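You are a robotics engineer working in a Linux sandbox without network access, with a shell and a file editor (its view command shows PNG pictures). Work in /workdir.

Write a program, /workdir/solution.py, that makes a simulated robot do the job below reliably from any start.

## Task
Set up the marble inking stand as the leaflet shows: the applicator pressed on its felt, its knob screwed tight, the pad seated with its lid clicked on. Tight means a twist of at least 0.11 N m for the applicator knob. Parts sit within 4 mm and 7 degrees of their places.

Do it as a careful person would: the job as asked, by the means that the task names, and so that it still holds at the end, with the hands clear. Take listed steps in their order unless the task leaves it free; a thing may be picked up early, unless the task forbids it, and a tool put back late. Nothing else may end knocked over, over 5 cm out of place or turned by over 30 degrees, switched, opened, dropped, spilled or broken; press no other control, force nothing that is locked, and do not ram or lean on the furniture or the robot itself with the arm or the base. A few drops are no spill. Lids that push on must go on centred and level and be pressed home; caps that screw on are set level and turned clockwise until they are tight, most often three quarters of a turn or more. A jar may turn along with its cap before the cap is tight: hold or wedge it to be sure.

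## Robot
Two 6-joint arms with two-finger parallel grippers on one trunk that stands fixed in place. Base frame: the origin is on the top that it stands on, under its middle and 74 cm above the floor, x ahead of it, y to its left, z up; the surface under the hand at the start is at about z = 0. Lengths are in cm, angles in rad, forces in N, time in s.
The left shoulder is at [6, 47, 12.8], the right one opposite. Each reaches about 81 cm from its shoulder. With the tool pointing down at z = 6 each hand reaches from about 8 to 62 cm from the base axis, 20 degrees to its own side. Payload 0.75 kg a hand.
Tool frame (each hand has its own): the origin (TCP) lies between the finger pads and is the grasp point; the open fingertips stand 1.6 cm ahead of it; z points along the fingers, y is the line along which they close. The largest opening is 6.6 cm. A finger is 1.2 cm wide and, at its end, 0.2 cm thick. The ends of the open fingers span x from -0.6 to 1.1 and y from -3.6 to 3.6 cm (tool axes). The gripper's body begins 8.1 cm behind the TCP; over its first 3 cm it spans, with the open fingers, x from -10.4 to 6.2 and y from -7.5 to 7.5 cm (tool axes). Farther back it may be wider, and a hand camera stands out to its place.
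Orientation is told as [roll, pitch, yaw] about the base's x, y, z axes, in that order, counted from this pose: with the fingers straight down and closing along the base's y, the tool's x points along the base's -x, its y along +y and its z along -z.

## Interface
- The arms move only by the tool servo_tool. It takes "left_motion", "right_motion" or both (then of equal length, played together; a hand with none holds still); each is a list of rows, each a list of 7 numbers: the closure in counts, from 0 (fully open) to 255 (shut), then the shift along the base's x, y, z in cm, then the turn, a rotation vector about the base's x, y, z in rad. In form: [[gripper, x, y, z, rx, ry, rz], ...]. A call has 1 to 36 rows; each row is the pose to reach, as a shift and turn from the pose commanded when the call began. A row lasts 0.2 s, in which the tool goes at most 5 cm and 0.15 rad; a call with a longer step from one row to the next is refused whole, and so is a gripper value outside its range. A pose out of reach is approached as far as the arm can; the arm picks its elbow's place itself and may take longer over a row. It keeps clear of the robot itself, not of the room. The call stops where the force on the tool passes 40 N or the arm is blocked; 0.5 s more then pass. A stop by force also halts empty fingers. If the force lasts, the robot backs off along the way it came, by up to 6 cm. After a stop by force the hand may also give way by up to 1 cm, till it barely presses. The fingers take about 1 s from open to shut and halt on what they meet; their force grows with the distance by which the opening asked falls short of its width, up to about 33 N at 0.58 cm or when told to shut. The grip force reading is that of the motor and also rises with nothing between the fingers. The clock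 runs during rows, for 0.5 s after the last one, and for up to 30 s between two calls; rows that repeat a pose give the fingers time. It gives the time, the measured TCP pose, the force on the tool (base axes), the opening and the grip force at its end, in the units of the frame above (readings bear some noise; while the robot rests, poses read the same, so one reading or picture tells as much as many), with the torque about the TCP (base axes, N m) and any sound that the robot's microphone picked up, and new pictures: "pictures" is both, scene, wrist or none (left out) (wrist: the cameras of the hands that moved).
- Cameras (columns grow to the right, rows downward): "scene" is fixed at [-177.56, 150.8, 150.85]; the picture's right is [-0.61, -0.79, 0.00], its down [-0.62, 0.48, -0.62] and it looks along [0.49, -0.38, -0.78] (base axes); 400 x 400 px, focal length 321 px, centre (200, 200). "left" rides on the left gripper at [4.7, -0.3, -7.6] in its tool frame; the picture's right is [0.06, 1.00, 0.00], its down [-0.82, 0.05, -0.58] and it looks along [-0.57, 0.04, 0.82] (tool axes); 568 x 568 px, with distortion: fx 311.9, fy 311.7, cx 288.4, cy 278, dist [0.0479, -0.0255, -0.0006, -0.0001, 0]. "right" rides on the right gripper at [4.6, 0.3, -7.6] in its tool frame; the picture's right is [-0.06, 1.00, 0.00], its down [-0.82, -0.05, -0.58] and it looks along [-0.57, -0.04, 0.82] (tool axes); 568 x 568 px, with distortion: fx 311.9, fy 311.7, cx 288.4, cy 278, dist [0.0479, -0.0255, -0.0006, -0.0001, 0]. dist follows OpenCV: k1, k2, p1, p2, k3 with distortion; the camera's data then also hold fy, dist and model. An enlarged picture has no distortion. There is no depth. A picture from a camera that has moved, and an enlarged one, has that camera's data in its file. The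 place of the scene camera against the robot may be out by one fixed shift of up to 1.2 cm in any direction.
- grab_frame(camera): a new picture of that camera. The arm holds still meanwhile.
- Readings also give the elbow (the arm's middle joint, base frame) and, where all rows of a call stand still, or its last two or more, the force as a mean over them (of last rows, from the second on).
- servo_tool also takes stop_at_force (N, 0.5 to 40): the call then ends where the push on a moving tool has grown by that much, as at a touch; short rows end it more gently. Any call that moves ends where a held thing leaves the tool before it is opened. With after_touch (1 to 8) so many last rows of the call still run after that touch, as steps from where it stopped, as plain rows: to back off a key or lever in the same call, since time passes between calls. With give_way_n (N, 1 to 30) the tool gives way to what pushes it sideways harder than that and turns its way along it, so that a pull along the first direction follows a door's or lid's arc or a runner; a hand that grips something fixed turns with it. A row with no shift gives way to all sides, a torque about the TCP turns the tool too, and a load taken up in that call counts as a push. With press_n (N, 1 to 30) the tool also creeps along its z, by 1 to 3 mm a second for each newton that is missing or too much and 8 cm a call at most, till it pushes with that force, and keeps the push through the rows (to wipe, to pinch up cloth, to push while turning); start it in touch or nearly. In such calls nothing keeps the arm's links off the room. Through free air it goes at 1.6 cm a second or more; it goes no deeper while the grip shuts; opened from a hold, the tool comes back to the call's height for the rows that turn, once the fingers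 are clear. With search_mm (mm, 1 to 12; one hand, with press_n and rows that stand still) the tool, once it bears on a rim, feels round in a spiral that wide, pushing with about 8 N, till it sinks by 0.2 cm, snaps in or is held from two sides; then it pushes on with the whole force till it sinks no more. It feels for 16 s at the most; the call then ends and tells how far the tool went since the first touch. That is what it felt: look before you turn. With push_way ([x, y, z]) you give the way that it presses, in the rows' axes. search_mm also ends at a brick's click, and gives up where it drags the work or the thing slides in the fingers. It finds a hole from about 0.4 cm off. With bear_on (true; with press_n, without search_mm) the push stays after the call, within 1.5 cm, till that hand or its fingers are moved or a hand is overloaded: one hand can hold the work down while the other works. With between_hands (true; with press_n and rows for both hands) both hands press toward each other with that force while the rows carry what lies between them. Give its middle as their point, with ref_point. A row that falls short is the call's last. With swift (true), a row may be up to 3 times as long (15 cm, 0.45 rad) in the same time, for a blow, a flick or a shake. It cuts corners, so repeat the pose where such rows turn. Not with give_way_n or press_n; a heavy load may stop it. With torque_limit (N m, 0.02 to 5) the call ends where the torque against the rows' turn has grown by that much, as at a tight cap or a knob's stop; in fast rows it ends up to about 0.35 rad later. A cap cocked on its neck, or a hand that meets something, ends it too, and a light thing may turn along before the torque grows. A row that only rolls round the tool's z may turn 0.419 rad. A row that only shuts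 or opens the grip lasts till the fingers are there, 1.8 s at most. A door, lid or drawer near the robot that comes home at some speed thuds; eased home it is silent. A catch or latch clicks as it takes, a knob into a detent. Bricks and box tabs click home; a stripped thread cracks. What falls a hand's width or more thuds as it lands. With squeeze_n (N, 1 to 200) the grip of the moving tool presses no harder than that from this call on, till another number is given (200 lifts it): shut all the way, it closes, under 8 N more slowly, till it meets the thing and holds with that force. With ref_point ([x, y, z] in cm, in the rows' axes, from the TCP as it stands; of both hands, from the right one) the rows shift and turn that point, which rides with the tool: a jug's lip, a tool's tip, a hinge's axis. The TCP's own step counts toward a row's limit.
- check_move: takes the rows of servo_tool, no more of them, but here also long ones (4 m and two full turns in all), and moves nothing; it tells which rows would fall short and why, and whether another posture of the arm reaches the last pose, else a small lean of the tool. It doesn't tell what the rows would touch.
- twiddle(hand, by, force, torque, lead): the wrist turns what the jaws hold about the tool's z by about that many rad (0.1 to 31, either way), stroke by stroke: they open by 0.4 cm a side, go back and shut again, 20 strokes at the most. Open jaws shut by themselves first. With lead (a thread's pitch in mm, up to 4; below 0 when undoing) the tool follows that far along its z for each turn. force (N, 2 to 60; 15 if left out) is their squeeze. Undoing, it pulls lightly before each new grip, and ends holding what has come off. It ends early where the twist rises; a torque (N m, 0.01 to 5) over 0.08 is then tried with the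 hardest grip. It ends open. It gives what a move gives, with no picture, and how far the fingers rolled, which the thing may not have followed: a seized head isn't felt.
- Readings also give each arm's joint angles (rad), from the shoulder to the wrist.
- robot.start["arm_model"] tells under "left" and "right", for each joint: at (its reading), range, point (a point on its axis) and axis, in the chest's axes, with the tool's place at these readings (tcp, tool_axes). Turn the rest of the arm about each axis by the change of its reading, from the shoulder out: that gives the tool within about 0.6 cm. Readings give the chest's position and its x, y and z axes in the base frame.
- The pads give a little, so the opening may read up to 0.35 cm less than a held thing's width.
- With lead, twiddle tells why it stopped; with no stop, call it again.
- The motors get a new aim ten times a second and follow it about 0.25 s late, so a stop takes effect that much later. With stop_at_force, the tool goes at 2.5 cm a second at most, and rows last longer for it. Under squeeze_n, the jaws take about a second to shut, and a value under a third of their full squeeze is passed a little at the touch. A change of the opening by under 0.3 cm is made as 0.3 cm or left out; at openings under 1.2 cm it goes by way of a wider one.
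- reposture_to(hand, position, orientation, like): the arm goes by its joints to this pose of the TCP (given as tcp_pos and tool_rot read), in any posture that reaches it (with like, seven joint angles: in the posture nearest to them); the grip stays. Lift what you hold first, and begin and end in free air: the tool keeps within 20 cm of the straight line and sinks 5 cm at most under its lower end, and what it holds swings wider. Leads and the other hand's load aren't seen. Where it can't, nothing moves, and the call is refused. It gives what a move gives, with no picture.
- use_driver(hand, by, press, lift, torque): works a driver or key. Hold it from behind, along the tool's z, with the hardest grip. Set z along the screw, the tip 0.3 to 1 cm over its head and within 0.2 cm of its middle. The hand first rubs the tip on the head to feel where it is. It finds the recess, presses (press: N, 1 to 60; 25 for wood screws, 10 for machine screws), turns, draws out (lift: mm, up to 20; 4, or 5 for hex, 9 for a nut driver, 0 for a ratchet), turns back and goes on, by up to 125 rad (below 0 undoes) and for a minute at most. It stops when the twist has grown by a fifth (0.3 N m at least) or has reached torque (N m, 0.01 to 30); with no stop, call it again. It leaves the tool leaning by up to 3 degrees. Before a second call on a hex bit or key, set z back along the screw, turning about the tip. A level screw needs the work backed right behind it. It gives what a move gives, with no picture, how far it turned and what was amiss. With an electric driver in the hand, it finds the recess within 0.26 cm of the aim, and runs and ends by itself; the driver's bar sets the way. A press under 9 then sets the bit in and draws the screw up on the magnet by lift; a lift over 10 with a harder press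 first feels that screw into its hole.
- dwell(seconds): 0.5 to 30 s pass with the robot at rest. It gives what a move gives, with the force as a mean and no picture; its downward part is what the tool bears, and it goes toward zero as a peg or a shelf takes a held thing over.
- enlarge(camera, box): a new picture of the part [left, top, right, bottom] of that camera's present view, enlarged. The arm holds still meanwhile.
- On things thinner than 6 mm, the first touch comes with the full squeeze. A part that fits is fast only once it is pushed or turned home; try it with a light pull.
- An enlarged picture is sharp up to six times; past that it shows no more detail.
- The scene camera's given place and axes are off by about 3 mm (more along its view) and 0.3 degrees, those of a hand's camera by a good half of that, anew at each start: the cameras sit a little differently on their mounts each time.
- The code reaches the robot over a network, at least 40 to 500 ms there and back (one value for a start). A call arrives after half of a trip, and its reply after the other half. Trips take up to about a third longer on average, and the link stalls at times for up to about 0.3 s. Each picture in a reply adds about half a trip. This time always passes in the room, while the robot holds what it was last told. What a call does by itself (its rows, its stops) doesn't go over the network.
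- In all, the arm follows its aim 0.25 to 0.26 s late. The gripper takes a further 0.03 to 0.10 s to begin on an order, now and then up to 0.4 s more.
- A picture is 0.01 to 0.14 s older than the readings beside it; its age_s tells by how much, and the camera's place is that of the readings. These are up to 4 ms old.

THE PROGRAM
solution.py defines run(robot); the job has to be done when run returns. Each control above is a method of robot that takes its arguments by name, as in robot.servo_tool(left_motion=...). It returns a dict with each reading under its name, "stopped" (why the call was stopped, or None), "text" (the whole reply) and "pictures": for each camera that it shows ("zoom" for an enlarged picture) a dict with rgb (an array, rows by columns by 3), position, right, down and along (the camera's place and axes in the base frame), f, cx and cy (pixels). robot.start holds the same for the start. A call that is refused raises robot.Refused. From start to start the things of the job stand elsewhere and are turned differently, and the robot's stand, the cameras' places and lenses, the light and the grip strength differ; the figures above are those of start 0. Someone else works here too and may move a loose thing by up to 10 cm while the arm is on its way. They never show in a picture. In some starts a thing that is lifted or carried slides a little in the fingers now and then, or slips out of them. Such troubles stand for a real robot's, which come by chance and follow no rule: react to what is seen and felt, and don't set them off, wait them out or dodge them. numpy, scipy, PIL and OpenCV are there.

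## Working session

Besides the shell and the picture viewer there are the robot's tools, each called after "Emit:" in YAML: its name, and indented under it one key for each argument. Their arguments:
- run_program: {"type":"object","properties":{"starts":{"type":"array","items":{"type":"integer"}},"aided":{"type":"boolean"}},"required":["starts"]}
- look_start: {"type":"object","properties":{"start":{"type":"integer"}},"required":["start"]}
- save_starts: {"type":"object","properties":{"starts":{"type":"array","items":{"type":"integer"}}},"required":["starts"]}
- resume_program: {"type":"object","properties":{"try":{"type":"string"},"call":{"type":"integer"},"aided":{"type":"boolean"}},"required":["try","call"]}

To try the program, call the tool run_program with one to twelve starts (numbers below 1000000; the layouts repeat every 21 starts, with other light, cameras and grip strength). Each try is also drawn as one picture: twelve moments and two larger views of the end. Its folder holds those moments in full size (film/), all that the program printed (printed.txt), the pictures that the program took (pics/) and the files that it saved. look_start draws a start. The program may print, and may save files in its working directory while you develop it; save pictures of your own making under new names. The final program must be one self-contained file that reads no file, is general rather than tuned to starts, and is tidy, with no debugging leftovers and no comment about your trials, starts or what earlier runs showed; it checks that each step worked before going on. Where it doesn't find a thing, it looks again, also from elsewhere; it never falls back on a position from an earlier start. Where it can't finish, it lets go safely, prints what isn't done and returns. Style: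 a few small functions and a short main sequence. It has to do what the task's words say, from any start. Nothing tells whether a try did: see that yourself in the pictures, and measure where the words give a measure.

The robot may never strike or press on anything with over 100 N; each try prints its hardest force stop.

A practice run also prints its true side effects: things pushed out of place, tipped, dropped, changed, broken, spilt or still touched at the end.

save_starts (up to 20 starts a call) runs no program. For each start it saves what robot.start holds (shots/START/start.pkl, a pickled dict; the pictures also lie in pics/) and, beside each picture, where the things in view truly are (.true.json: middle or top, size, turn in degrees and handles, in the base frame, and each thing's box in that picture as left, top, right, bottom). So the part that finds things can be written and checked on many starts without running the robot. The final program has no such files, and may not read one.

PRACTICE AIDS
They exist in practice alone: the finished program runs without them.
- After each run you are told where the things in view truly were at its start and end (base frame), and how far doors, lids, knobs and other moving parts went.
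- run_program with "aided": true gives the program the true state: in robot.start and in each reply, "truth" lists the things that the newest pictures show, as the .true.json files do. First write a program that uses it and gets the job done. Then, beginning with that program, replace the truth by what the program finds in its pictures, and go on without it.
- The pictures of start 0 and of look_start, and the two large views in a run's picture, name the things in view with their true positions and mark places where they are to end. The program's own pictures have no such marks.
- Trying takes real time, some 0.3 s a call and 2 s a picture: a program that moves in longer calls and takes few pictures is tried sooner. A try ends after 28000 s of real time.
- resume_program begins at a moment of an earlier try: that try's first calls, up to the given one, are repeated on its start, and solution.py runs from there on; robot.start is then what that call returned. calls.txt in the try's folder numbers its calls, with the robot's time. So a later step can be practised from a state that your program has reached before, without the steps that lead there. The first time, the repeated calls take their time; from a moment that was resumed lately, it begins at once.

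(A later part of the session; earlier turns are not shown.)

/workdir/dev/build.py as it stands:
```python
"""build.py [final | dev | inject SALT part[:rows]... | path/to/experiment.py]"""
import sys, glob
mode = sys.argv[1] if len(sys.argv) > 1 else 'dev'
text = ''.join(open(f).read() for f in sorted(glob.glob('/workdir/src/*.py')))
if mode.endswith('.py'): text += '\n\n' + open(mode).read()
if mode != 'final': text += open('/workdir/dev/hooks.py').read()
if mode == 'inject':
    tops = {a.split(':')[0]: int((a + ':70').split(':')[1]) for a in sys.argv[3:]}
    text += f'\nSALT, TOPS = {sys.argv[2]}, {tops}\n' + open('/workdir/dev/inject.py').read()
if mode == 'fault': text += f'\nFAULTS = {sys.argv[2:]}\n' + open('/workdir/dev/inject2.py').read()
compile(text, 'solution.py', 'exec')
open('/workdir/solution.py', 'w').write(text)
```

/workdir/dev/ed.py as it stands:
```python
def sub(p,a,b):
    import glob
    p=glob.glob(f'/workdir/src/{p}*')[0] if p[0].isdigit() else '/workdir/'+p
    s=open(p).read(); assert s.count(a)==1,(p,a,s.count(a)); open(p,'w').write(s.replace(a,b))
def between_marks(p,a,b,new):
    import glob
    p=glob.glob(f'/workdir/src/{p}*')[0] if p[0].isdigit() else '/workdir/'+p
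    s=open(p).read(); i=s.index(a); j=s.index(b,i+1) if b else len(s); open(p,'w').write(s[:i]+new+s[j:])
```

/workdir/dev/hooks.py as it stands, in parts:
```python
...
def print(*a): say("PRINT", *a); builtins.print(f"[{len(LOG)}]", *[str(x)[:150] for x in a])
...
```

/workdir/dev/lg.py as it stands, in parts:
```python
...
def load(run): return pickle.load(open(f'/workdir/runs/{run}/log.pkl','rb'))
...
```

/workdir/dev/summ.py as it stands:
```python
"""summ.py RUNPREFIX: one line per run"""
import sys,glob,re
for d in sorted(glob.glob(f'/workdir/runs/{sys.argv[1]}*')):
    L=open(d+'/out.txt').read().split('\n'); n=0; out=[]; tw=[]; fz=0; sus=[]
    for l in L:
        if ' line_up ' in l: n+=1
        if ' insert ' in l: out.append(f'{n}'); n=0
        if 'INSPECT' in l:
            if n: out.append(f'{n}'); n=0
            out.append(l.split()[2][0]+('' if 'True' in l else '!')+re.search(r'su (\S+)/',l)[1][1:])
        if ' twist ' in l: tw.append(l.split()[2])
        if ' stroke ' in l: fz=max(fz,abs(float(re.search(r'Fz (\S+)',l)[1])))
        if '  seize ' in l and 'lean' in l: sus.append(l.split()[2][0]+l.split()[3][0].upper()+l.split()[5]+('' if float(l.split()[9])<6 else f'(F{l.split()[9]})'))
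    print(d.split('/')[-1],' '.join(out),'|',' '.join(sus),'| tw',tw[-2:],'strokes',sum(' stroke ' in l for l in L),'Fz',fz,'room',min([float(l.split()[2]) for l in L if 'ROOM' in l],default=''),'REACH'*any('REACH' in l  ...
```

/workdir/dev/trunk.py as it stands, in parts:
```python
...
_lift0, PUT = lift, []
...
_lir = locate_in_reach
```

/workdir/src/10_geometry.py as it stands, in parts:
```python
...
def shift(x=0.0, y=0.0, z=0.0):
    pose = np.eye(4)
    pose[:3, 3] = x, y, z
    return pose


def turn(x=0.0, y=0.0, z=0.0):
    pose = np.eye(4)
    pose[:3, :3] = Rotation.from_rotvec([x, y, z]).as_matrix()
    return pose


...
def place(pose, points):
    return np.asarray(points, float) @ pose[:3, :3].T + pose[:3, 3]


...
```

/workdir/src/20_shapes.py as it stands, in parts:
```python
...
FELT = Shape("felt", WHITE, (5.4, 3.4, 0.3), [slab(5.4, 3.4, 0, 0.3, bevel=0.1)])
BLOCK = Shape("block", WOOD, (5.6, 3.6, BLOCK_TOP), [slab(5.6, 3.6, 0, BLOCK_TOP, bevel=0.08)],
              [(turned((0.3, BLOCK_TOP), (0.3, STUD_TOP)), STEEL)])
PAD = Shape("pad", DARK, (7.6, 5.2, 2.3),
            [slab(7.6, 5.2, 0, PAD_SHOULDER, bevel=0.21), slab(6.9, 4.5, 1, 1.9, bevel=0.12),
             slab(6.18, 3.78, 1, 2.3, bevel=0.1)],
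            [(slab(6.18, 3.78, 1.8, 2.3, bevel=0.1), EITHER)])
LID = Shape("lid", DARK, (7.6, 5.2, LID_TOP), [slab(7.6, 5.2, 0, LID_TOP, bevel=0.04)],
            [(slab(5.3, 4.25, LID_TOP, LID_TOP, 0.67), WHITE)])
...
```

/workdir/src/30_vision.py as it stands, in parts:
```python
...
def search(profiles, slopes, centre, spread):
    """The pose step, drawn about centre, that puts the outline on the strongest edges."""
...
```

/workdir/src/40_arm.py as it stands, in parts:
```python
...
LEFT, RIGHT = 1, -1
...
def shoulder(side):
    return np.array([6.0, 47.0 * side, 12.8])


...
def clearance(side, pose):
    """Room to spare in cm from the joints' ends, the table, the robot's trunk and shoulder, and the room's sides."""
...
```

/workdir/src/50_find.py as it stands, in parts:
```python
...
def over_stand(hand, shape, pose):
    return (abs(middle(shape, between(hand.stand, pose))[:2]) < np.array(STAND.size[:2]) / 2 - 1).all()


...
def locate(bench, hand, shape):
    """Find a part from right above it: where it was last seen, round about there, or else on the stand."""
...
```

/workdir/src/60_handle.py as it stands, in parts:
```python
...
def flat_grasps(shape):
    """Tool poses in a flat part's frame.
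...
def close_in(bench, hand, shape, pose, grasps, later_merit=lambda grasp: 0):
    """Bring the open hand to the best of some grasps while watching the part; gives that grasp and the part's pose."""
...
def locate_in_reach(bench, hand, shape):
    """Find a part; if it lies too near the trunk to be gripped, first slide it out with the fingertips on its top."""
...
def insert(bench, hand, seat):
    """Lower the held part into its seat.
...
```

View /tmp/m.png

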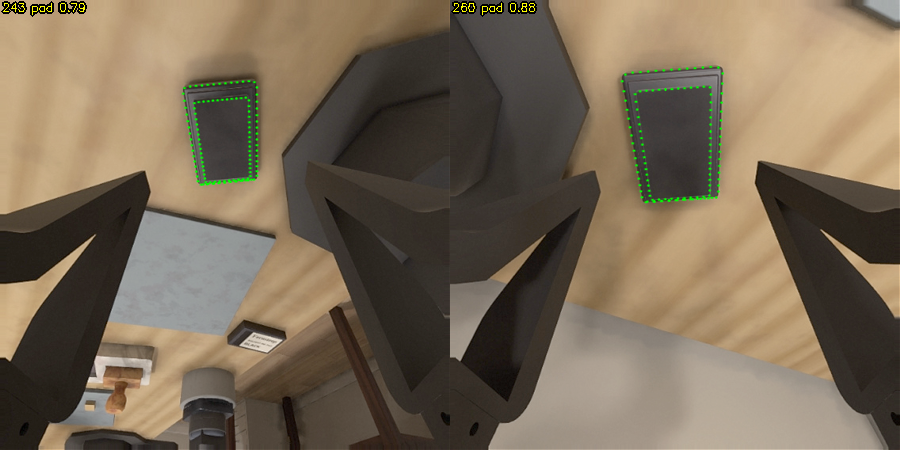

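```bash
cd /workdir && cat > /tmp/d.py <<'E'
import pickle,sys,numpy as np,glob,math,re
exec(''.join(open(f).read() for f in sorted(glob.glob('/workdir/src/*.py'))))
np.set_printoptions(precision=1,suppress=True,linewidth=200)
def room(side,shape,pose): return max(clearance(side,pose@g) for g in flat_grasps(shape))
print('546',room(RIGHT,PAD,shift(21.8,-41.6,0)@turn(z=math.radians(126))))
S={s.name:s for s in (FELT,BLOCK,PAD,LID)}
rows=[]
for d in sorted(glob.glob('runs/08[0-7]_*')):
    try: L=pickle.load(open(d+'/log.pkl','rb'))
    except Exception: continue
    last=None
    for i,e in enumerate(L):
        for f in e.get('fits',[]):
            if f[6]=='locate' and f[0] in S and f[4]>0.6: last=(f[0],f[3],e['side'],e['n'])
        if e['call']=='check_move' and last:
            name,pose,side,n=last; last=None
            chk=[]
            for x in L[i:i+14]:
                if x['call']=='grab_frame': break
                if x['call']=='check_move': m=re.search(r'short by (\S+) cm',x['text']); chk.append(float(m[1]) if m else 0)
            rows.append((round(room(LEFT if side=='left' else RIGHT,S[name],pose),1),d[5:],n,name,pose[:2,3].round(),chk))
rows.sort(key=lambda r:r[0])
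print(len(rows))
for r in rows:
    if r[0]<1.2 or r[5]!=[0]: print(*r)
E
python3 /tmp/d.py | cut -c1-150 | head -60
```

```text
546 0.24385311463505932
283
-6.6 084_start518 258 block [11.  9.] [0]
-0.7 083_start514 23 pad [-0. -8.] [0]
-0.6 080_start514 244 pad [-0. -8.] [3.5]
-0.3 087_start546 292 pad [ 22. -42.] [2.7, 4.2, 1.2, 4.0, 5.3, 5.5]
-0.3 087_start546 317 pad [ 22. -42.] [2.8, 1.4, 4.0, 4.2, 5.3, 5.1]
-0.2 087_start546 243 pad [ 22. -42.] [2.7, 1.2, 4.0, 4.2, 5.1, 5.4]
-0.2 087_start546 268 pad [ 22. -41.] [2.2, 3.6, 4.9, 3.6, 4.7, 6.0]
-0.2 087_start546 342 pad [ 22. -41.] [2.1, 4.7, 3.6, 3.7, 4.8, 6.1]
-0.1 087_start546 368 pad [ 22. -41.] [2.2, 3.6, 3.6, 4.8, 5.0, 6.0]
-0.1 087_start546 394 pad [ 22. -41.] [2.2, 3.6, 3.6, 4.9, 4.7, 6.0]
0.5 085_start521 46 felt [3. 9.] [0]
0.9 084_start520 262 block [1. 8.] [0]
1.1 084_start516 417 pad [  1. -11.] [0]
1.1 085_start523 45 felt [3. 9.] [0]
```

```bash
cd /workdir && cat >> /tmp/d.py <<'E'
print('----')
for r in rows:
    if 1.2<=r[0]<2.3 or (r[0]>=1.2 and np.hypot(*r[4])<12.5): print(*r)
print('room by distance from shoulder / trunk (worst yaw)')
for shape in (FELT,BLOCK,PAD,LID):
    print(shape.name,[ (d,round(min(room(RIGHT,shape,shift(6+d*math.cos(.5),-47+d*math.sin(.5),0)@turn(z=a)) for a in np.arange(6)*math.pi/6),1)) for d in (13,15,17,19,21)],
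      [ (d,round(min(room(RIGHT,shape,shift(d*math.cos(1.2),-d*math.sin(1.2),0)@turn(z=a)) for a in np.arange(6)*math.pi/6),1)) for d in (7,9,11,13)])
E
python3 /tmp/d.py | sed -n '/----/,$p' | sed 's/np.float64//g' | cut -c1-190 | head -60
```

```text
----
1.3 084_start516 222 block [3. 8.] [0]
1.5 085_start518 537 lid [ 6. -8.] [0]
1.5 085_start521 532 pad [ 2. -9.] [0]
1.7 084_start520 544 lid [ 4. -8.] [0]
1.8 084_start516 48 felt [5. 7.] [0]
1.8 085_start513 468 pad [ 5. 10.] [0]
1.8 085_start521 69 felt [2. 9.] [0]
1.9 084_start517 204 block [5. 7.] [0]
1.9 085_start513 558 lid [5. 9.] [0]
2.0 085_start523 322 block [2. 9.] [0]
2.1 085_start513 250 block [ 4. -9.] [0]
2.2 085_start519 222 block [2. 9.] [0]
2.2 085_start522 252 block [3. 9.] [0]
2.2 085_start522 455 pad [ 1. -9.] [0]
2.2 085_start523 70 felt [2. 8.] [0]
2.3 085_start522 67 felt [1. 9.] [0]
2.6 085_start519 497 lid [  2. -10.] [0]
2.6 085_start522 545 lid [  1. -10.] [0]
2.7 085_start513 272 block [ 4. -9.] [0]
2.9 084_start520 465 pad [ 3. -9.] [0]
2.9 085_start518 245 block [6. 9.] [0]
2.9 085_start521 86 felt [1. 8.] [0]
3.0 085_start522 46 felt [3. 9.] [0]
3.2 084_start516 243 block [ 3. 11.] [0]
3.2 085_start521 108 felt [ 0. 11.] [0]
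3.4 085_start518 463 pad [  2. -12.] [0]
3.7 085_start521 620 lid [  1. -11.] [0]
3.8 084_start517 403 pad [ 6. -9.] [0]
3.9 084_start513 47 felt [ 5. -8.] [0]
4.2 084_start516 68 felt [7. 8.] [0]
4.4 085_start513 46 felt [ 6. -9.] [0]
4.7 085_start519 47 felt [6. 8.] [0]
room by distance from shoulder / trunk (worst yaw)
felt [(13, (0.8)), (15, (2.8)), (17, (4.7)), (19, (5.2)), (21, (5.3))] [(7, (0.8)), (9, (1.3)), (11, (2.4)), (13, (3.7))]
block [(13, (-3.7)), (15, (-2.5)), (17, (-0.6)), (19, (1.3)), (21, (2.8))] [(7, (-2.5)), (9, (-0.9)), (11, (0.9)), (13, (2.1))]
pad [(13, (-3.7)), (15, (-2.5)), (17, (-0.6)), (19, (1.4)), (21, (2.8))] [(7, (-2.5)), (9, (-0.9)), (11, (0.9)), (13, (2.1))]
lid [(13, (-4.1)), (15, (-2.5)), (17, (-0.6)), (19, (1.2)), (21, (2.6))] [(7, (-2.5)), (9, (-0.9)), (11, (0.9)), (13, (2.0))]
```

```bash
cd /workdir && python3 - <<'E'
import sys; sys.path.insert(0,'dev')
from ed import sub, between_marks
between_marks('60','def locate_in_reach','    close_in(bench, hand, shape, pose, [between','''def locate_in_reach(bench, hand, shape):
    """Find a flat part; if the trunk or the arm's foot leaves no room to grip it, first slide it out by its top."""
    pose = locate(bench, hand, shape)
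    if over_stand(hand, shape, pose) or max(clearance(hand.side, pose @ grasp) for grasp in flat_grasps(shape)) > 2:
        return pose
    x, y, _ = min(pose[:3, 3], pose[:3, 3] - shoulder(hand.side) * [1, 1, 0], key=np.linalg.norm)
    top = shift(*pose[:2, 3], place(pose, shape.points)[:, 2].min() + shape.size[2] + 0.5) @ turn(z=math.atan2(y, max(x, 3)))
''')
E
sed -n '/^def locate_in_reach/,/^def lift/p' src/60_handle.py; cat dev/trunk.py; python3 dev/build.py dev; grep -n "^ *23[0-7]\b" runs/087_start546/calls.txt | cut -c1-100
```

```text
def locate_in_reach(bench, hand, shape):
    """Find a flat part; if the trunk or the arm's foot leaves no room to grip it, first slide it out by its top."""
    pose = locate(bench, hand, shape)
    if over_stand(hand, shape, pose) or max(clearance(hand.side, pose @ grasp) for grasp in flat_grasps(shape)) > 2:
        return pose
    x, y, _ = min(pose[:3, 3], pose[:3, 3] - shoulder(hand.side) * [1, 1, 0], key=np.linalg.norm)
    top = shift(*pose[:2, 3], place(pose, shape.points)[:, 2].min() + shape.size[2] + 0.5) @ turn(z=math.atan2(y, max(x, 3)))
    close_in(bench, hand, shape, pose, [between(pose, top @ turn(y=pitch) @ spin @ DOWN @ np.linalg.inv(FINGERTIP))
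                                        for pitch, spin in product((0.2, 0.4), SPINS[::3])])
    hand.grip(2)
    outward = shift(*6 * top[:3, 0])
    hand.follow([hand.aim] * 10 + straight_path(hand.aim, outward @ hand.aim, 0.4), press_n=3, push_way=[0, 0, -1])
    hand.release()
    return locate(bench, hand, shape)


def lift(hand):
"""each part is first set down beside the trunk"""
_lift0, PUT = lift, []
def lift(hand):
    _lift0(hand)
    shape, bench = hand.load, BENCH[0]
    if shape in PUT: return
    PUT.append(shape)
    rng = np.random.default_rng(int(hand.robot.start["pictures"]["scene"]["rgb"].sum()) + len(PUT))
    az = hand.side * rng.uniform(0.9, 1.55)
    r = 9.0 if shape is KNOB else 9.7
    was = hand.pose @ hand.held
    base = ON_ITS_SIDE if shape is KNOB else np.eye(4)
    goals = [shift(r * math.cos(az), r * math.sin(az), 0) @ spin @ base for spin in SPINS]
    goal = max(goals, key=lambda g: min(clearance(hand.side, shift(z=h) @ g @ np.linalg.inv(hand.held)) for h in (0, 6)))
    tool = goal @ np.linalg.inv(hand.held)
    say("TRUNK", shape.name, f1(goal[:2, 3]), round(clearance(hand.side, tool), 1))
    hand.travel(shift(z=5) @ tool)
    for h in (3, 2, 1.5, 1, 0.5, 0, -0.5, -1):
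        if hand.push < 6: hand.move(shift(z=h) @ tool)
    hand.release()
    bench.known[shape] = goal
    raise Trouble("set down by the trunk")
BENCH, _init = [], Bench.__init__
def _init2(self, robot): _init(self, robot); BENCH.append(self)
Bench.__init__ = _init2
_lir = locate_in_reach
230:230 591.2 s check_move
231:231 594.2 s servo_tool
232:232 594.6 s grab_frame
233:233 596.3 s servo_tool
234:234 599.3 s servo_tool
235:235 599.7 s grab_frame
236:236 608.4 s servo_tool
237:237 611.9 s servo_tool
```

Emit:
resume_program:
  try: "087_start546"
  call: 235
  aided: true

```text
start 546: the program ran to its end; ended at 600 s after 0 calls; force stops 0; side effects: none; picture: runs/088_start546/film.png
truly, at the start (base frame, cm): marble inking stand middle [20.6, 0.4, 1.1], turned 18.0 degrees; applicator block middle [27.2, 25.8, 2.3], turned -1.0 degrees; small solvent pad middle [26.5, -38.2, 1.2], turned 126.0 degrees; solvent pad lid middle [1.1, -17.6, 0.7], turned -177.0 degrees; craft foil roll middle [68.0, -53.0, 7.5], turned 90.0 degrees; solvent pad board middle [17.3, -23.3, 0.4], turned -76.0 degrees; applicator parts board middle [20.0, 24.1, 0.8], turned -76.0 degrees
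truly, at the end (base frame, cm): marble inking stand middle [20.6, 0.3, 1.1], turned 18.0 degrees; applicator block middle [16.1, -1.1, 3.2], turned -164.0 degrees; small solvent pad middle [21.4, -41.7, 1.2], turned 126.0 degrees; solvent pad lid middle [1.1, -17.6, 0.7], turned -177.0 degrees; solvent pad board middle [17.3, -23.3, 0.4], turned -76.0 degrees; applicator parts board middle [20.0, 24.1, 0.8], turned -76.0 degrees; inking leaflet middle [48.8, 6.3, 13.3], turned -76.0 degrees; inked tile board middle [38.0, -28.5, -30.6], turned -90.0 degrees; craft foil roll middle [68.0, -53.0, 7.5], turned 90.0 degrees
KeyError: 'left'
```

```bash
cd /workdir && ls dev /tmp/*.py | tr '\n' ' '; grep -l "def run" dev/*.py /tmp/*.py; tail -40 runs/083_start514/solution.py 2>/dev/null | head -5; ls runs/083_start514
```

```text
/tmp/a.py /tmp/a1.py /tmp/a2.py /tmp/a3.py /tmp/b.py /tmp/b1.py /tmp/b2.py /tmp/b3.py /tmp/b4.py /tmp/b5.py /tmp/b6.py /tmp/b7.py /tmp/b8.py /tmp/b9.py /tmp/c.py /tmp/c1.py /tmp/c2.py /tmp/c3.py /tmp/c4.py /tmp/d.py /tmp/e.py /tmp/e1.py /tmp/e2.py /tmp/e3.py /tmp/exp.py /tmp/f.py /tmp/felt_drop.py /tmp/g.py /tmp/h.py /tmp/i.py /tmp/j.py /tmp/k.py /tmp/k2.py /tmp/k3.py /tmp/k4.py /tmp/k5.py /tmp/k6.py /tmp/lib.py /tmp/mk.py /tmp/old.py /tmp/p0.py /tmp/p1.py /tmp/p2.py /tmp/p3.py /tmp/p4.py /tmp/p5.py /tmp/p6.py /tmp/p7.py /tmp/p8.py /tmp/raw.py /tmp/s1.py /tmp/s2.py /tmp/spot.py /tmp/sq.py /tmp/t1.py /tmp/t2.py /tmp/t3.py /tmp/t4.py /tmp/tw.py /tmp/v1.py /tmp/v2.py /tmp/vA.py /tmp/vB.py /tmp/vS.py /tmp/x1.py /tmp/x2.py /tmp/x3.py  dev: acc.py base.py bench.py bond.py bond2.py bond3.py bond4.py bondlab.py bondlib.py bondlog.py bondlog2.py build.py chain.py ds.py dv.py ed.py fake.py felt_drop.py feltlog.py fit0.py hooks.py inject.py inject2.py knob_off.py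 leaf.py lg.py mont.py padray.py probe.py res_pad.py seat.py seat2.py show.py slips.py slow.py stress.py summ.py trk.py trunk.py dev/hooks.py
dev/probe.py
dev/res_pad.py
/tmp/exp.py
/tmp/raw.py
/tmp/x1.py
/tmp/x2.py
/tmp/x3.py
def _(r, bench, hand):
    s = _last(hand, 'stand'); say("stand", hand.name, hand.stand is not None and f1(as_step(hand.stand)), s and f"{s[4]:.2f}/{s[5]:.2f}")
@_wrap('seat_taken')
def _(r, bench, hand, picture, shape):
    s = max((f for f in picture.entry['fits'] if f[0] == shape.name), key=lambda f: f[4])
calls.txt
events.pkl
film
film.png
log.pkl
out.txt
pics
printed.txt
solution.py
```

```bash
cd /workdir && cat dev/res_pad.py
```

```text
_run1 = run
def run(robot):
    start = dict(robot.servo_tool(right_motion=[[0, 0, 0, k, 0, 0, 0] for k in (2, 4, 6, 8)] + [[0, 0, 0, 8, 0, 0, 0]] * 3, pictures="none"))
    start["pictures"] = {n: robot.grab_frame(camera=n)["pictures"][n] for n in ("left", "right")}
    robot.start = start
    init = Bench.__init__
    def init2(self, robot):
        init(self, robot)
        self.seated = {s: HANDLING[s].seat for s in (FELT, BLOCK, KNOB)}
    Bench.__init__ = init2
    del STEPS[:4]
    _run1(robot)
```

```bash
cd /workdir && python3 dev/build.py dev/res_pad.py && sed -e 's/beside the trunk/beside the foot/' -e 's/if shape in PUT: return/if shape in PUT or shape is KNOB: return/' -e 's/az = hand.side \* rng.uniform(0.9, 1.55)/az = -hand.side * rng.uniform(0.0, 0.55)/' -e 's/r = 9.0 if shape is KNOB else 9.7/r = 13.5 if shape is FELT else 15.8/' -e 's/shift(r \* math.cos(az), r \* math.sin(az), 0)/shift(6 + r * math.cos(az), 47 * hand.side + r * math.sin(az), 0)/' dev/trunk.py > dev/foot.py && cat >> dev/foot.py <<'E'
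_clear = clearance
def locate_in_reach(bench, hand, shape):
    """force one slide after the part was set down"""
    global clearance
    if shape in PUT and (shape, 1) not in PUT:
        PUT.append((shape, 1))
        import sys
        clearance = lambda s, p: min(1.9, _clear(s, p)) if sys._getframe(2).f_code.co_name == 'locate_in_reach' else _clear(s, p)
    try: return _lir(bench, hand, shape)
    finally: clearance = _clear
E
diff dev/trunk.py dev/foot.py | head -20
```

```text
1c1
< """each part is first set down beside the trunk"""
---
> """each part is first set down beside the foot"""
6c6
<     if shape in PUT: return
---
>     if shape in PUT or shape is KNOB: return
9,10c9,10
<     az = hand.side * rng.uniform(0.9, 1.55)
<     r = 9.0 if shape is KNOB else 9.7
---
>     az = -hand.side * rng.uniform(0.0, 0.55)
>     r = 13.5 if shape is FELT else 15.8
13c13
<     goals = [shift(r * math.cos(az), r * math.sin(az), 0) @ spin @ base for spin in SPINS]
---
>     goals = [shift(6 + r * math.cos(az), 47 * hand.side + r * math.sin(az), 0) @ spin @ base for spin in SPINS]
26a27,36
> _clear = clearance
```

Emit:
resume_program:
  try: "087_start546"
  call: 235
  aided: true

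```text
start 546: the program ran to its end; ended at 861 s after 117 calls; force stops 0; side effects: none; picture: runs/089_start546/film.png
truly, at the start (base frame, cm): marble inking stand middle [20.6, 0.4, 1.1], turned 18.0 degrees; applicator block middle [27.2, 25.8, 2.3], turned -1.0 degrees; small solvent pad middle [26.5, -38.2, 1.2], turned 126.0 degrees; solvent pad lid middle [1.1, -17.6, 0.7], turned -177.0 degrees; craft foil roll middle [68.0, -53.0, 7.5], turned 90.0 degrees; solvent pad board middle [17.3, -23.3, 0.4], turned -76.0 degrees; applicator parts board middle [20.0, 24.1, 0.8], turned -76.0 degrees
truly, at the end (base frame, cm): marble inking stand middle [20.6, 0.3, 1.1], turned 18.0 degrees; white blending felt middle [16.2, -1.2, 1.6], turned 16.0 degrees; applicator block middle [16.1, -1.1, 3.2], turned -164.0 degrees; applicator knob middle [16.1, -1.1, 5.7], turned -37.0 degrees; solvent pad lid middle [24.0, 1.4, 3.5], turned -162.0 degrees; solvent pad board middle [17.3, -23.3, 0.4], turned -76.0 degrees; applicator parts board middle [20.0, 24.1, 0.8], turned -76.0 degrees
[117] The inking stand is set up.
```

```bash
cd /workdir && python3 dev/summ.py 087 | cut -c1-150; echo; awk -F'[][]' '$2>=296 && $2<=326' runs/087_start542/out.txt | cut -c1-165; echo; awk -F'[][]' '$2>=247 && $2<=280' runs/087_start544/out.txt | cut -c1-165
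```

```text
087_start537 3 f.00 3 b.91 3 b.97 3 p.81 3 l.00 | fL9 kL37 bL5 kR5(F8.0) pR1 lR4(F7.0) | tw ['0.197', '0.222'] strokes 9 Fz 10.2 room   real time 381 
087_start538 3 f.00 3 b.94 6 b.96 2 p.95 2 l.00 | fL2 kL35 bL2 kL3 pR8(F6.3) pR8 lR6 | tw ['0.197', '0.211'] strokes 9 Fz 10.8 room   real time 448 cp
087_start539 4 f.00 2 b.85 3 b.99 4 p.79 3 l.81 | fL4 kL35 bL4 kR4 pR5(F7.4) lR5(F7.5) | tw ['0.174', '0.205'] strokes 9 Fz 10.4 room   real time 390 
087_start540 4 f.00 2 b.88 3 b.91 5 p.92 5 l.89 | fL2 kL44 bL13 kR3 pR1(F7.7) lR10(F8.4) | tw ['0.14', '0.233'] strokes 9 Fz 9.7 room   real time 414 
087_start541 2 f.00 10 2 b.89 2 b.93 10 p.82 3 l.91 | fL2 kL10 kL32 bL4 kR1 pR9 lR1 | tw ['0.185', '0.208'] strokes 9 Fz 8.7 room -1.1  real time 499 
087_start542 2 f.00 3 b.89 5 b.92 2 p.74 5 l!.00 l.90 l.88 | fL1 kL36 bL13 kL2 pR3 lR6 lR8(F6.8) | tw ['0.148', '0.204'] strokes 9 Fz 9.8 room   real 
087_start543 2 f.00 3 b.88 6 b.96 3 p.91 3 l.00 | fL2 kL25 kL27 bL3 kR3 pR1(F7.3) lR8 | tw ['0.17', '0.232'] strokes 9 Fz 10.7 room -0.5  real time 44
087_start544 5 f.00 3 3 b.73 2 b.91 6 p.75 3 l.89 | fL1 kL30(F7.0) bL20(F8.1) kL3 pR9 pR8(F16.5) pR7 lR5 | tw ['0.185', '0.209'] strokes 9 Fz 10.5 roo
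087_start546 3 f.00 6 b.86 3 b.99 | fL2 kL40 bL9(F6.6) kL4(F6.5) pR4 pR4 pR9 pR3 pR3 pR7 pR9 pR9 | tw ['0.01', '0.204'] strokes 9 Fz 9.6 room -2.0 REA
087_start547 2 f.00 2 b.91 4 b.91 3 p.84 4 l.95 | fL1 kL3 kL34 bL7(F7.6) kL2 pR6 pR3(F8.1) lR2 | tw ['0.2', '0.247'] strokes 9 Fz 12.1 room -1.7  real
087_start548 5 f.00 4 b.90 2 b.93 5 p.73 5 l.00 | fL3 kL3 kL29 bL10(F8.5) kR3(F7.7) pR19(F6.5) lR2(F8.5) | tw ['0.195', '0.231'] strokes 9 Fz 8.3 room
087_start549 3 f.00 3 b.91 4 b.95 3 p.90 4 l.89 | fL2 kL15 kL16(F6.8) bL17 kL1 pR1 lR1 | tw ['0.146', '0.232'] strokes 9 Fz 10.2 room   real time 405 

[302] INSPECT lid False [ 0.8  1.5 -9.3] tilt 0.5 su 1.00/1.00 true [ 0.3 -1.   0.   0.   0. ]
[302] PRINT lid: the lid does not sit in its place
[304] stand right [16.5 -1.6  0.7 -0.1  0.1 -2.2] 0.73/0.88
[304] INSPECT lid True [ 1.2 -1.6 -1.7] tilt 2.4 su 0.90/0.87 true [ 0.3 -1.   0.   0.   0. ]
[308]    take lid moved [-0.2  4.1 -3.2 -0.1 -0.8 -0.7] su 0.89/1.00 at [ 0.2 -4.5 95.6]
[311]    take lid moved [-3.9  4.5  1.2  0.3  0.4 -0.7] su 0.84/1.00 at [-2.9 -4.6 56. ]
[313]    take lid moved [-2.7  3.   0.1  0.2  0.3 -0.4] su 0.81/1.00 at [-2.1 -3.1 28. ]
[315]    take lid moved [-0.1 -0.1  0.6  0.1  0.1 -0. ] su 0.81/1.00 at [ 0.1  0.  27.1]
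[317]   seize lid right lean 8 w 5.12 Fz 6.8 [5.  0.4 4.7]
[318]   press lid [1.2, -0.2, 10.3] snap
[324] INSPECT lid True [ 0.2 -1.  -1. ] tilt 0.5 su 0.88/1.00 true [ 0.3 -1.   0.   0.   0. ]
[326] PRINT The inking stand is set up.
[326] real time 421 cpu 21 robot 722.4

[247]    take pad moved [ -0.5 -23.9   0.3  -0.1   1.2   1.1] su 0.28/0.88 at [ 0.2 24.7 60.3]
[247]   seize pad right lean 9 w 6.6 Fz 2.4 None
[247] PRINT pad: the pad has moved
[250] stand right [20.6  1.1 -0.  -0.1  0.  -2. ] 0.88/0.91
[252]   locate pad 4 [25.4 -9.5  2.3] lean 11 su 0.72/0.94 [([26.9, -6.6, 1.2], 0)]
[252]   locate pad 13 [25.7 -7.8  0.2] lean 6 su 0.93/0.92 [([26.9, -6.6, 1.2], 0)]
[254]   locate pad 4 [25.2 -8.3  1.3] lean 10 su 0.83/1.00 [([26.9, -6.6, 1.2], 0)]
[254]   LOCATED pad (array([25.2, -8.3,  1.3]), 10) ([26.9, -6.6, 1.2], 0)
[258]    take pad moved [ 1.7 -1.6  2.4  1.1 -4.3  0.8] su 0.76/1.00 at [-0.4 -0.2 92.1]
[261]    take pad moved [ 0.6 -7.9  2.1 -0.4  2.4 -1.3] su 0.81/1.00 at [-0.7 -7.7 57.9]
[262]   seize pad right lean 8 w 6.58 Fz 16.5 None
[262] PRINT pad: something is in the way of the fingers
[264] stand right [20.6  1.1  0.3 -0.1  0.1 -2. ] 0.85/0.92
[266]   locate pad 4 [25.8 -7.7 -0.2] lean 3 su 0.74/1.00 [([26.9, -6.6, 1.2], 0)]
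[266]   locate pad 13 [25.3 -8.2  1.3] lean 10 su 0.77/1.00 [([26.9, -6.6, 1.2], 0)]
[266]   LOCATED pad (array([25.3, -8.2,  1.3]), 10) ([26.9, -6.6, 1.2], 0)
[270]    take pad moved [ 0.4 -0.7  2.3  0.8 -4.2  0.8] su 0.75/1.00 at [ 2.3 -0.7 91.7]
[273]    take pad moved [ 0.1 -7.7  1.9 -0.3  2.6 -1.4] su 0.81/1.00 at [ 0.7 -7.9 58.2]
[275]    take pad moved [ 1.4 -1.6  1.2 -0.3 -0.2 -0. ] su 0.81/1.00 at [ 1.4  0.1 34.1]
[279]   seize pad right lean 7 w 5.07 Fz 3.5 [-4.6  2.5 10.4]
```

```bash
cd /workdir && grep -E "line_up|insert|INSPECT|ROOM|seize|press" runs/087_start541/out.txt | cut -c1-150 | sed -n '1,70p'
```

```text
[29]   seize felt left lean 2 w 3.35 Fz 2.1 [-5.8 -0.9 -2.8]
[35]    line_up [-3.7 -1.2 -1.7 -0.  -0.7 -0.3] st 0.98/0.54 est [-3.7 -1.2 24.9] true [-4.7 -0.6 25.   0.   0. ] Fz 2.8
[37]    line_up [-0.5  0.7 -1.   0.4 -0.5  0.1] st 0.98/0.62 est [-0.5  0.7 10.6] true [-0.5  1.1 11.   0.   1. ] Fz 2.4
[41] INSPECT felt True [ 0.2  0.6 -2.7] tilt 0.6 su 1.00/1.00 true [-0.5  1.1  0.   0.   0. ]
[44]    ROOM -0.1 seize close_in
[46]    ROOM -0.1 seize close_in
[49]    ROOM -1.1 seize close_in
[53]    ROOM 0.3 seize close_in
[57]   seize knob left lean 10 w 2.65 Fz 5.7 [ 7.6  0.  24.2]
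[90]   seize knob left lean 32 w 2.65 Fz 2.4 [ 5.1  1.2 22.2]
[124]   seize block left lean 4 w 3.48 Fz 4.8 [ 3.8 -0.2  7.1]
[131]    line_up [-7.2 -2.  -6.5 -1.2  0.7 -0.9] st 0.93/0.42 est [ 7.2  2.  15. ] true [ 6.6  1.4 14.5 -1.   2. ] Fz 2.7
[133]    line_up [-2.1 -0.6 -0.6 -0.7 -0.4  0.3] st 0.73/0.41 est [2.1 0.6 5.9] true [-0.5  1.1  5.5  0.   1. ] Fz 2.2
[135]    line_up [-1.   1.   0.2 -0.5  0.1  0.1] st 0.70/0.42 est [ 1.  -1.   6.7] true [-3.2 -0.5  6.5  0.   1. ] Fz 2.3
[137]    line_up [-0.9  0.2 -0.4 -0.3  0.1  0.2] st 0.72/0.41 est [ 0.9 -0.2  6.1] true [-2.6  0.2  5.5  0.   0. ] Fz 2.0
[139]    line_up [ 0.  -0.9 -0.5  0.1 -0.1 -0.1] st 0.76/0.35 est [-0.   0.9  6. ] true [-4.1  1.6  5.5  0.   1. ] Fz 1.6
[141]    line_up [ 3.8  0.1 -0.1  0.6  0.4  0. ] st 0.84/0.33 est [-3.8 -0.1  6.4] true [-4.7  0.8  5.5  0.   1. ] Fz 2.5
[145]    line_up [-0.7 -1.5 -2.4 -0.3  0.3  0.1] st 0.92/0.40 est [ 0.7  1.5 19.1] true [ 0.2  1.8 18.5  0.   1. ] Fz 2.1
[147]    line_up [-1.5  0.9 -0.1 -0.3 -0.4  0.1] st 0.74/0.41 est [ 1.5 -0.9  6.4] true [-1.8 -0.4  6.5  0.   1. ] Fz 1.9
[149]    line_up [-0.8 -0.2  0.5 -0.1 -0.4  0.2] st 0.74/0.41 est [0.8 0.2 7. ] true [-2.7  1.6  6.5  0.   1. ] Fz 2.8
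[151]    line_up [-0.4  0.5  1.5 -0.2  0.1  0. ] st 0.67/0.41 est [ 0.4 -0.5  8. ] true [-4.   0.2  7.5  0.   0. ] Fz 2.4
[153]    insert [-0.5  0.7  2.8  0.   0.1 -0.3] st 0.73/0.35 est [ 0.5 -0.7  2.8] true [-4.   0.2  2.5 -1.   2. ] Fz 8.9
[157]    line_up [ 4.1 -1.  -0.8  0.6  0.4 -0.3] st 0.92/0.30 est [-4.1  1.  20.7] true [-4.8  2.2 21.5 -1.   3. ] Fz 1.8
[159]    line_up [-0.  -0.1 -0.3  0.1  0.1 -0.1] st 0.89/0.32 est [0.  0.1 6.2] true [-0.5  1.1  7.5  0.   3. ] Fz 2.7
[161]    insert [-2.3  0.7  0.2  0.  -0.4  0.1] st 0.74/0.44 est [ 2.3 -0.7  0.2] true [-1.2  0.3  0.5  0.   3. ] Fz 8.7
[167]   press block [-0.7, -0.6, 16.2] 
[174] INSPECT block True [-1.  -0.5  1. ] tilt 2.0 su 0.89/1.00 true [-0.4 -0.4  0.5  0.   3. ]
[191]   seize knob right lean 1 w 2.61 Fz 5.3 [-2.7 -3.6 15.7]
[198]    line_up [-0.3 -0.8  2.7  1.4 -0.7  0.4] st 1.00/0.21 est [ 0.7  0.5 29.7] true [  0.9   1.1  30.5 -39.    1. ] Fz 2.5
[200]    line_up [ 0.2 -0.1 -0.1  0.5 -0.4  0.1] st 1.00/0.19 est [-0.1  0.2 11.9] true [  0.2   0.4  12.5 -40.    1. ] Fz 1.8
[275]   press knob [0.4, -1.4, 6.9] 
[279] INSPECT block True [ 0.4 -0.6  1.2] tilt 1.5 su 0.93/0.62 true [ 0.2  0.4 -0.5 -2.   0. ]
[292]   seize pad right lean 9 w 5.1 Fz 1.7 [ 4.7 -0.6  7.8]
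[300]    line_up [-0.4 -3.4 -3.1  0.1  0.6  0.1] st 0.95/0.24 est [-0.4 -3.4 20.9] true [ 0.3 -3.1 22.   0.   3. ] Fz 1.6
[302]    line_up [-0.6  0.8 -2.5 -0.2  0.3 -0.4] st 0.95/0.23 est [-0.6  0.8  6.5] true [-0.7  1.9  7.  -1.   3. ] Fz 2.8
[304]    line_up [-1.4  0.   0.7 -0.3  0.2  0.3] st 0.95/0.23 est [-1.4  0.   9.7] true [-2.   0.4 10.   0.   3. ] Fz 2.0
[306]    line_up [-1.7 -0.1 -1.1 -0.   0.3  0.2] st 0.95/0.23 est [-1.7 -0.1  7.9] true [-2.   0.4  9.   0.   3. ] Fz 1.1
[308]    line_up [-0.8 -0.1  0.6 -0.   0.2 -0.3] st 0.95/0.24 est [-0.8 -0.1  9.6] true [-0.6  0.4 10.  -1.   3. ] Fz 2.2
[310]    line_up [-1.  -0.2 -1.1 -0.1  0.2  0.2] st 0.95/0.23 est [-1.  -0.2  7.9] true [-1.3 -0.3  9.   0.   3. ] Fz 2.2
[314]    line_up [ 0.  -2.1  0.3 -0.4 -0.2 -0.1] st 0.96/0.24 est [ 0.  -2.1 24.3] true [ 0.2 -1.6 25.   0.   3. ] Fz 2.5
[316]    line_up [ 0.1 -0.7 -0.  -0.2 -0.  -0.3] st 0.95/0.23 est [ 0.1 -0.7  9. ] true [ 0.1 -0.2 10.   0.   3. ] Fz 2.4
[318]    line_up [-0.9  0.7  0.5  0.   0.3  0.2] st 0.95/0.24 est [-0.9  0.7  9.5] true [-1.4  1.1 10.   0.   3. ] Fz 3.1
[320]    line_up [-0.7  0.6  0.2  0.   0.3  0.3] st 0.95/0.24 est [-0.7  0.6  9.2] true [-0.6  0.4 10.   0.   3. ] Fz 1.9
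[322]    insert [0.  1.  0.1 0.1 0.  0. ] st 0.92/0.23 est [0.  1.  0.1] true [0.1 1.2 1.  0.  3. ] Fz 5.1
[327] INSPECT pad True [0.5 0.5 0.9] tilt 2.9 su 0.82/1.00 true [ 0.1  0.4 -0.   0.   0. ]
[341]   seize lid right lean 1 w 5.12 Fz 4.6 [4.4 0.6 3.5]
[348]    line_up [-2.6 -2.  -6.2 -0.5  0.6 -0.1] st 0.94/0.25 est [-2.6 -2.  17.8] true [-2.5 -2.6 19.   0.   1. ] Fz 1.6
[350]    line_up [ 0.7  0.5  1.5  0.1  0.  -0.1] st 0.94/0.24 est [ 0.7  0.5 10.5] true [ 0.9 -0.3 11.   0.   1. ] Fz 2.2
[352]    line_up [ 0.   0.3  1.5 -0.   0.2 -0.1] st 0.94/0.24 est [ 0.   0.3 10.5] true [ 0.1  0.4 11.   0.   1. ] Fz 1.6
[354]    insert [ 0.1  0.4  0.2  0.1  0.  -0.1] st 0.94/0.24 est [0.1 0.4 0.2] true [0.1 0.4 1.  0.  1. ] Fz 7.2
[358]   press lid [0.5, 0.9, 14.2] snap
[364] INSPECT lid True [ 0.3  0.8 -1.1] tilt 1.2 su 0.91/1.00 true [0.1 0.4 0.  0.  0. ]
```

```bash
cd /workdir; python3 dev/build.py dev/foot.py
```

```text
(no output)
```

Emit:
run_program:
  starts: [550,551,552,553,555]
  aided: true

```text
start 550: the program ran to its end; ended at 582 s after 238 calls; force stops 0; side effects: none; picture: runs/090_start550/film.png
truly, at the start (base frame, cm): marble inking stand middle [19.7, 0.9, 1.1], turned 19.0 degrees; applicator block middle [20.6, 23.4, 2.3], turned -117.0 degrees; small solvent pad middle [13.1, -25.6, 2.0], turned 65.0 degrees; craft foil roll middle [68.0, -53.0, 7.5], turned 90.0 degrees; alcohol ink pack middle [31.0, -38.0, -12.6], turned -90.0 degrees; applicator parts board middle [11.8, 23.8, 0.8], turned -70.0 degrees; solvent pad board middle [12.5, -26.7, 0.4], turned -97.0 degrees; inking leaflet middle [47.3, 8.5, 13.3], turned -72.0 degrees; blank tag carton middle [67.0, 48.0, 3.0], turned -98.0 degrees
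truly, at the end (base frame, cm): marble inking stand middle [19.7, 1.0, 1.1], turned 19.0 degrees; white blending felt middle [15.2, -0.6, 1.6], turned 17.0 degrees; applicator block middle [20.9, 53.7, 1.5], turned 149.0 degrees; small solvent pad middle [13.1, -25.6, 2.0], turned 65.0 degrees; solvent pad lid middle [20.9, -14.5, 1.1], turned -31.0 degrees; applicator parts board middle [13.3, 21.6, 0.8], turned -73.0 degrees; solvent pad board middle [12.5, -26.7, 0.4], turned -97.0 degrees
[30] felt: the left arm was stopped: stopped in row 20 (left hand): the held thing left the tool; the commanded pose is now the measured one
[86] felt: the left arm was stopped: stopped in row 15 (left hand): the held thing left the tool; the commanded pose is now the measured one
[184] block: set down by the trunk
[197] block: the block has moved
[205] block: the left arm has no room there
[211] block: the left arm has no room there
[217] block: the left arm has no room there
[223] block: the left arm has no room there
[229] block: the left arm has no room there
[235] block: the left arm has no room there
[238] Not done: the applicator pressed on its felt, the knob screwed tight, the pad seated in the large pocket, the lid clicked on

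start 551: the program ran to its end; ended at 1340 s after 622 calls; force stops 0; side effects: none; picture: runs/090_start551/film.png
truly, at the start (base frame, cm): marble inking stand middle [22.1, -2.0, 1.1], turned 158.0 degrees; small solvent pad middle [5.4, -14.9, 1.7], turned -62.0 degrees; craft foil roll middle [68.0, -53.0, 7.5], turned 90.0 degrees; inking leaflet middle [48.2, -12.8, 13.3], turned -80.0 degrees; blank tag carton middle [67.0, 48.0, 3.0], turned -98.0 degrees; applicator parts board middle [11.7, 26.6, 0.8], turned -79.0 degrees; solvent pad board middle [13.5, -24.4, 0.4], turned -110.0 degrees
truly, at the end (base frame, cm): marble inking stand middle [22.1, -1.9, 1.1], turned 158.0 degrees; applicator block middle [26.5, -3.7, 3.2], turned -24.0 degrees; small solvent pad middle [18.7, -0.5, 2.6], turned 158.0 degrees; applicator knob middle [26.5, -3.7, 5.7], turned -78.0 degrees; solvent pad lid middle [18.7, -0.5, 3.5], turned -22.0 degrees; applicator parts board middle [11.9, 26.9, 0.8], turned -79.0 degrees; solvent pad board middle [13.4, -24.4, 0.4], turned -110.0 degrees
[37] felt: the left arm fell short
[83] felt: the fingers missed
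[231] block: set down by the trunk
[468] pad: set down by the trunk
[560] lid: set down by the trunk
[622] The inking stand is set up.

start 552: the program ran to its end; ended at 1341 s after 562 calls; force stops 0; side effects: none; picture: runs/090_start552/film.png
truly, at the start (base frame, cm): marble inking stand middle [22.5, 5.4, 1.1], turned 21.0 degrees; applicator block middle [26.9, 28.5, 1.5], turned 77.0 degrees; craft foil roll middle [68.0, -53.0, 7.5], turned 90.0 degrees; applicator parts board middle [12.4, 26.0, 0.8], turned -91.0 degrees; solvent pad board middle [15.8, -25.1, 0.4], turned -104.0 degrees; inking leaflet middle [49.2, 6.3, 13.3], turned -98.0 degrees
truly, at the end (base frame, cm): marble inking stand middle [22.5, 5.3, 1.1], turned 21.0 degrees; white blending felt middle [18.1, 3.7, 1.6], turned 19.0 degrees; applicator block middle [18.1, 3.6, 3.2], turned -161.0 degrees; small solvent pad middle [25.9, 6.7, 2.6], turned -159.0 degrees; applicator knob middle [18.1, 3.6, 5.7], turned -111.0 degrees; applicator parts board middle [12.4, 26.2, 0.8], turned -91.0 degrees; solvent pad board middle [15.9, -25.0, 0.4], turned -104.0 degrees
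[37] felt: the left arm fell short
[159] block: set down by the trunk
[375] pad: set down by the trunk
[416] pad: the right arm was stopped: stopped in row 30 (right hand): the held thing left the tool; the commanded pose is now the measured one
[490] lid: set down by the trunk
[562] The inking stand is set up.

start 553: the program ran to its end; ended at 1123 s after 529 calls; force stops 0; side effects: none; picture: runs/090_start553/film.png
truly, at the start (base frame, cm): marble inking stand middle [17.5, -3.1, 1.1], turned -19.0 degrees; applicator block middle [26.7, 14.5, 1.5], turned -61.0 degrees; craft foil roll middle [68.0, -53.0, 7.5], turned 90.0 degrees; solvent pad board middle [18.9, -23.7, 0.4], turned -97.0 degrees; applicator parts board middle [15.0, 26.5, 0.8], turned -90.0 degrees
truly, at the end (base frame, cm): marble inking stand middle [17.5, -3.2, 1.1], turned -19.0 degrees; white blending felt middle [13.1, -1.8, 1.6], turned 159.0 degrees; applicator block middle [13.1, -1.7, 3.2], turned 159.0 degrees; small solvent pad middle [20.9, -4.2, 2.6], turned 161.0 degrees; applicator knob middle [13.1, -1.7, 5.7], turned 129.0 degrees; solvent pad lid middle [20.9, -4.2, 3.5], turned -19.0 degrees; applicator parts board middle [15.1, 26.4, 0.8], turned -90.0 degrees; solvent pad board middle [18.9, -23.6, 0.4], turned -97.0 degrees
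[32] felt: the left arm fell short
[37] felt: the left arm was stopped: stopped in row 2 (left hand): the held thing left the tool; the commanded pose is now the measured one
[178] block: set down by the trunk
[191] block: the block has moved
[383] pad: set down by the trunk
[465] lid: set down by the trunk
[529] The inking stand is set up.

start 555: the program ran to its end; ended at 1310 s after 613 calls; force stops 0; side effects: none; picture: runs/090_start555/film.png
truly, at the start (base frame, cm): marble inking stand middle [16.7, 1.9, 1.1], turned -49.0 degrees; white blending felt middle [20.8, -20.1, 1.8], turned 83.0 degrees; applicator block middle [24.1, -29.8, 2.3], turned 11.0 degrees; small solvent pad middle [26.8, 27.1, 2.0], turned 158.0 degrees; solvent pad lid middle [26.9, 16.0, 1.5], turned -1.0 degrees; applicator parts board middle [16.1, -24.1, 0.8], turned 83.0 degrees; solvent pad board middle [18.3, 23.3, 0.4], turned 90.0 degrees; teal mailer front wall middle [1.1, 1.0, -13.8], turned to 0.0 degrees (shut 90.0, open 0.0)
truly, at the end (base frame, cm): marble inking stand middle [16.8, 1.9, 1.1], turned -50.0 degrees; applicator block middle [13.7, 5.4, 3.2], turned 129.0 degrees; small solvent pad middle [19.1, -0.8, 2.6], turned -50.0 degrees; applicator knob middle [13.7, 5.4, 5.7], turned 160.0 degrees; solvent pad lid middle [19.1, -0.8, 3.5], turned 130.0 degrees; applicator parts board middle [16.1, -24.2, 0.8], turned 83.0 degrees; solvent pad board middle [18.3, 23.3, 0.4], turned 90.0 degrees; inking leaflet middle [-19.3, -1.4, 13.3], turned 86.0 degrees
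truly, parts that move: teal mailer front wall turns from 90 (shut) to 0 (open) degrees: 0 at the start, 0 to 0 on the way, 0 at the end
[40] felt: the right arm fell short
[82] felt: the felt has slipped in the fingers
[187] block: set down by the trunk
[452] pad: the left arm was stopped: stopped in row 6 (left hand): the held thing left the tool; the commanded pose is now the measured one
[546] lid: set down by the trunk
[613] The inking stand is set up.
```

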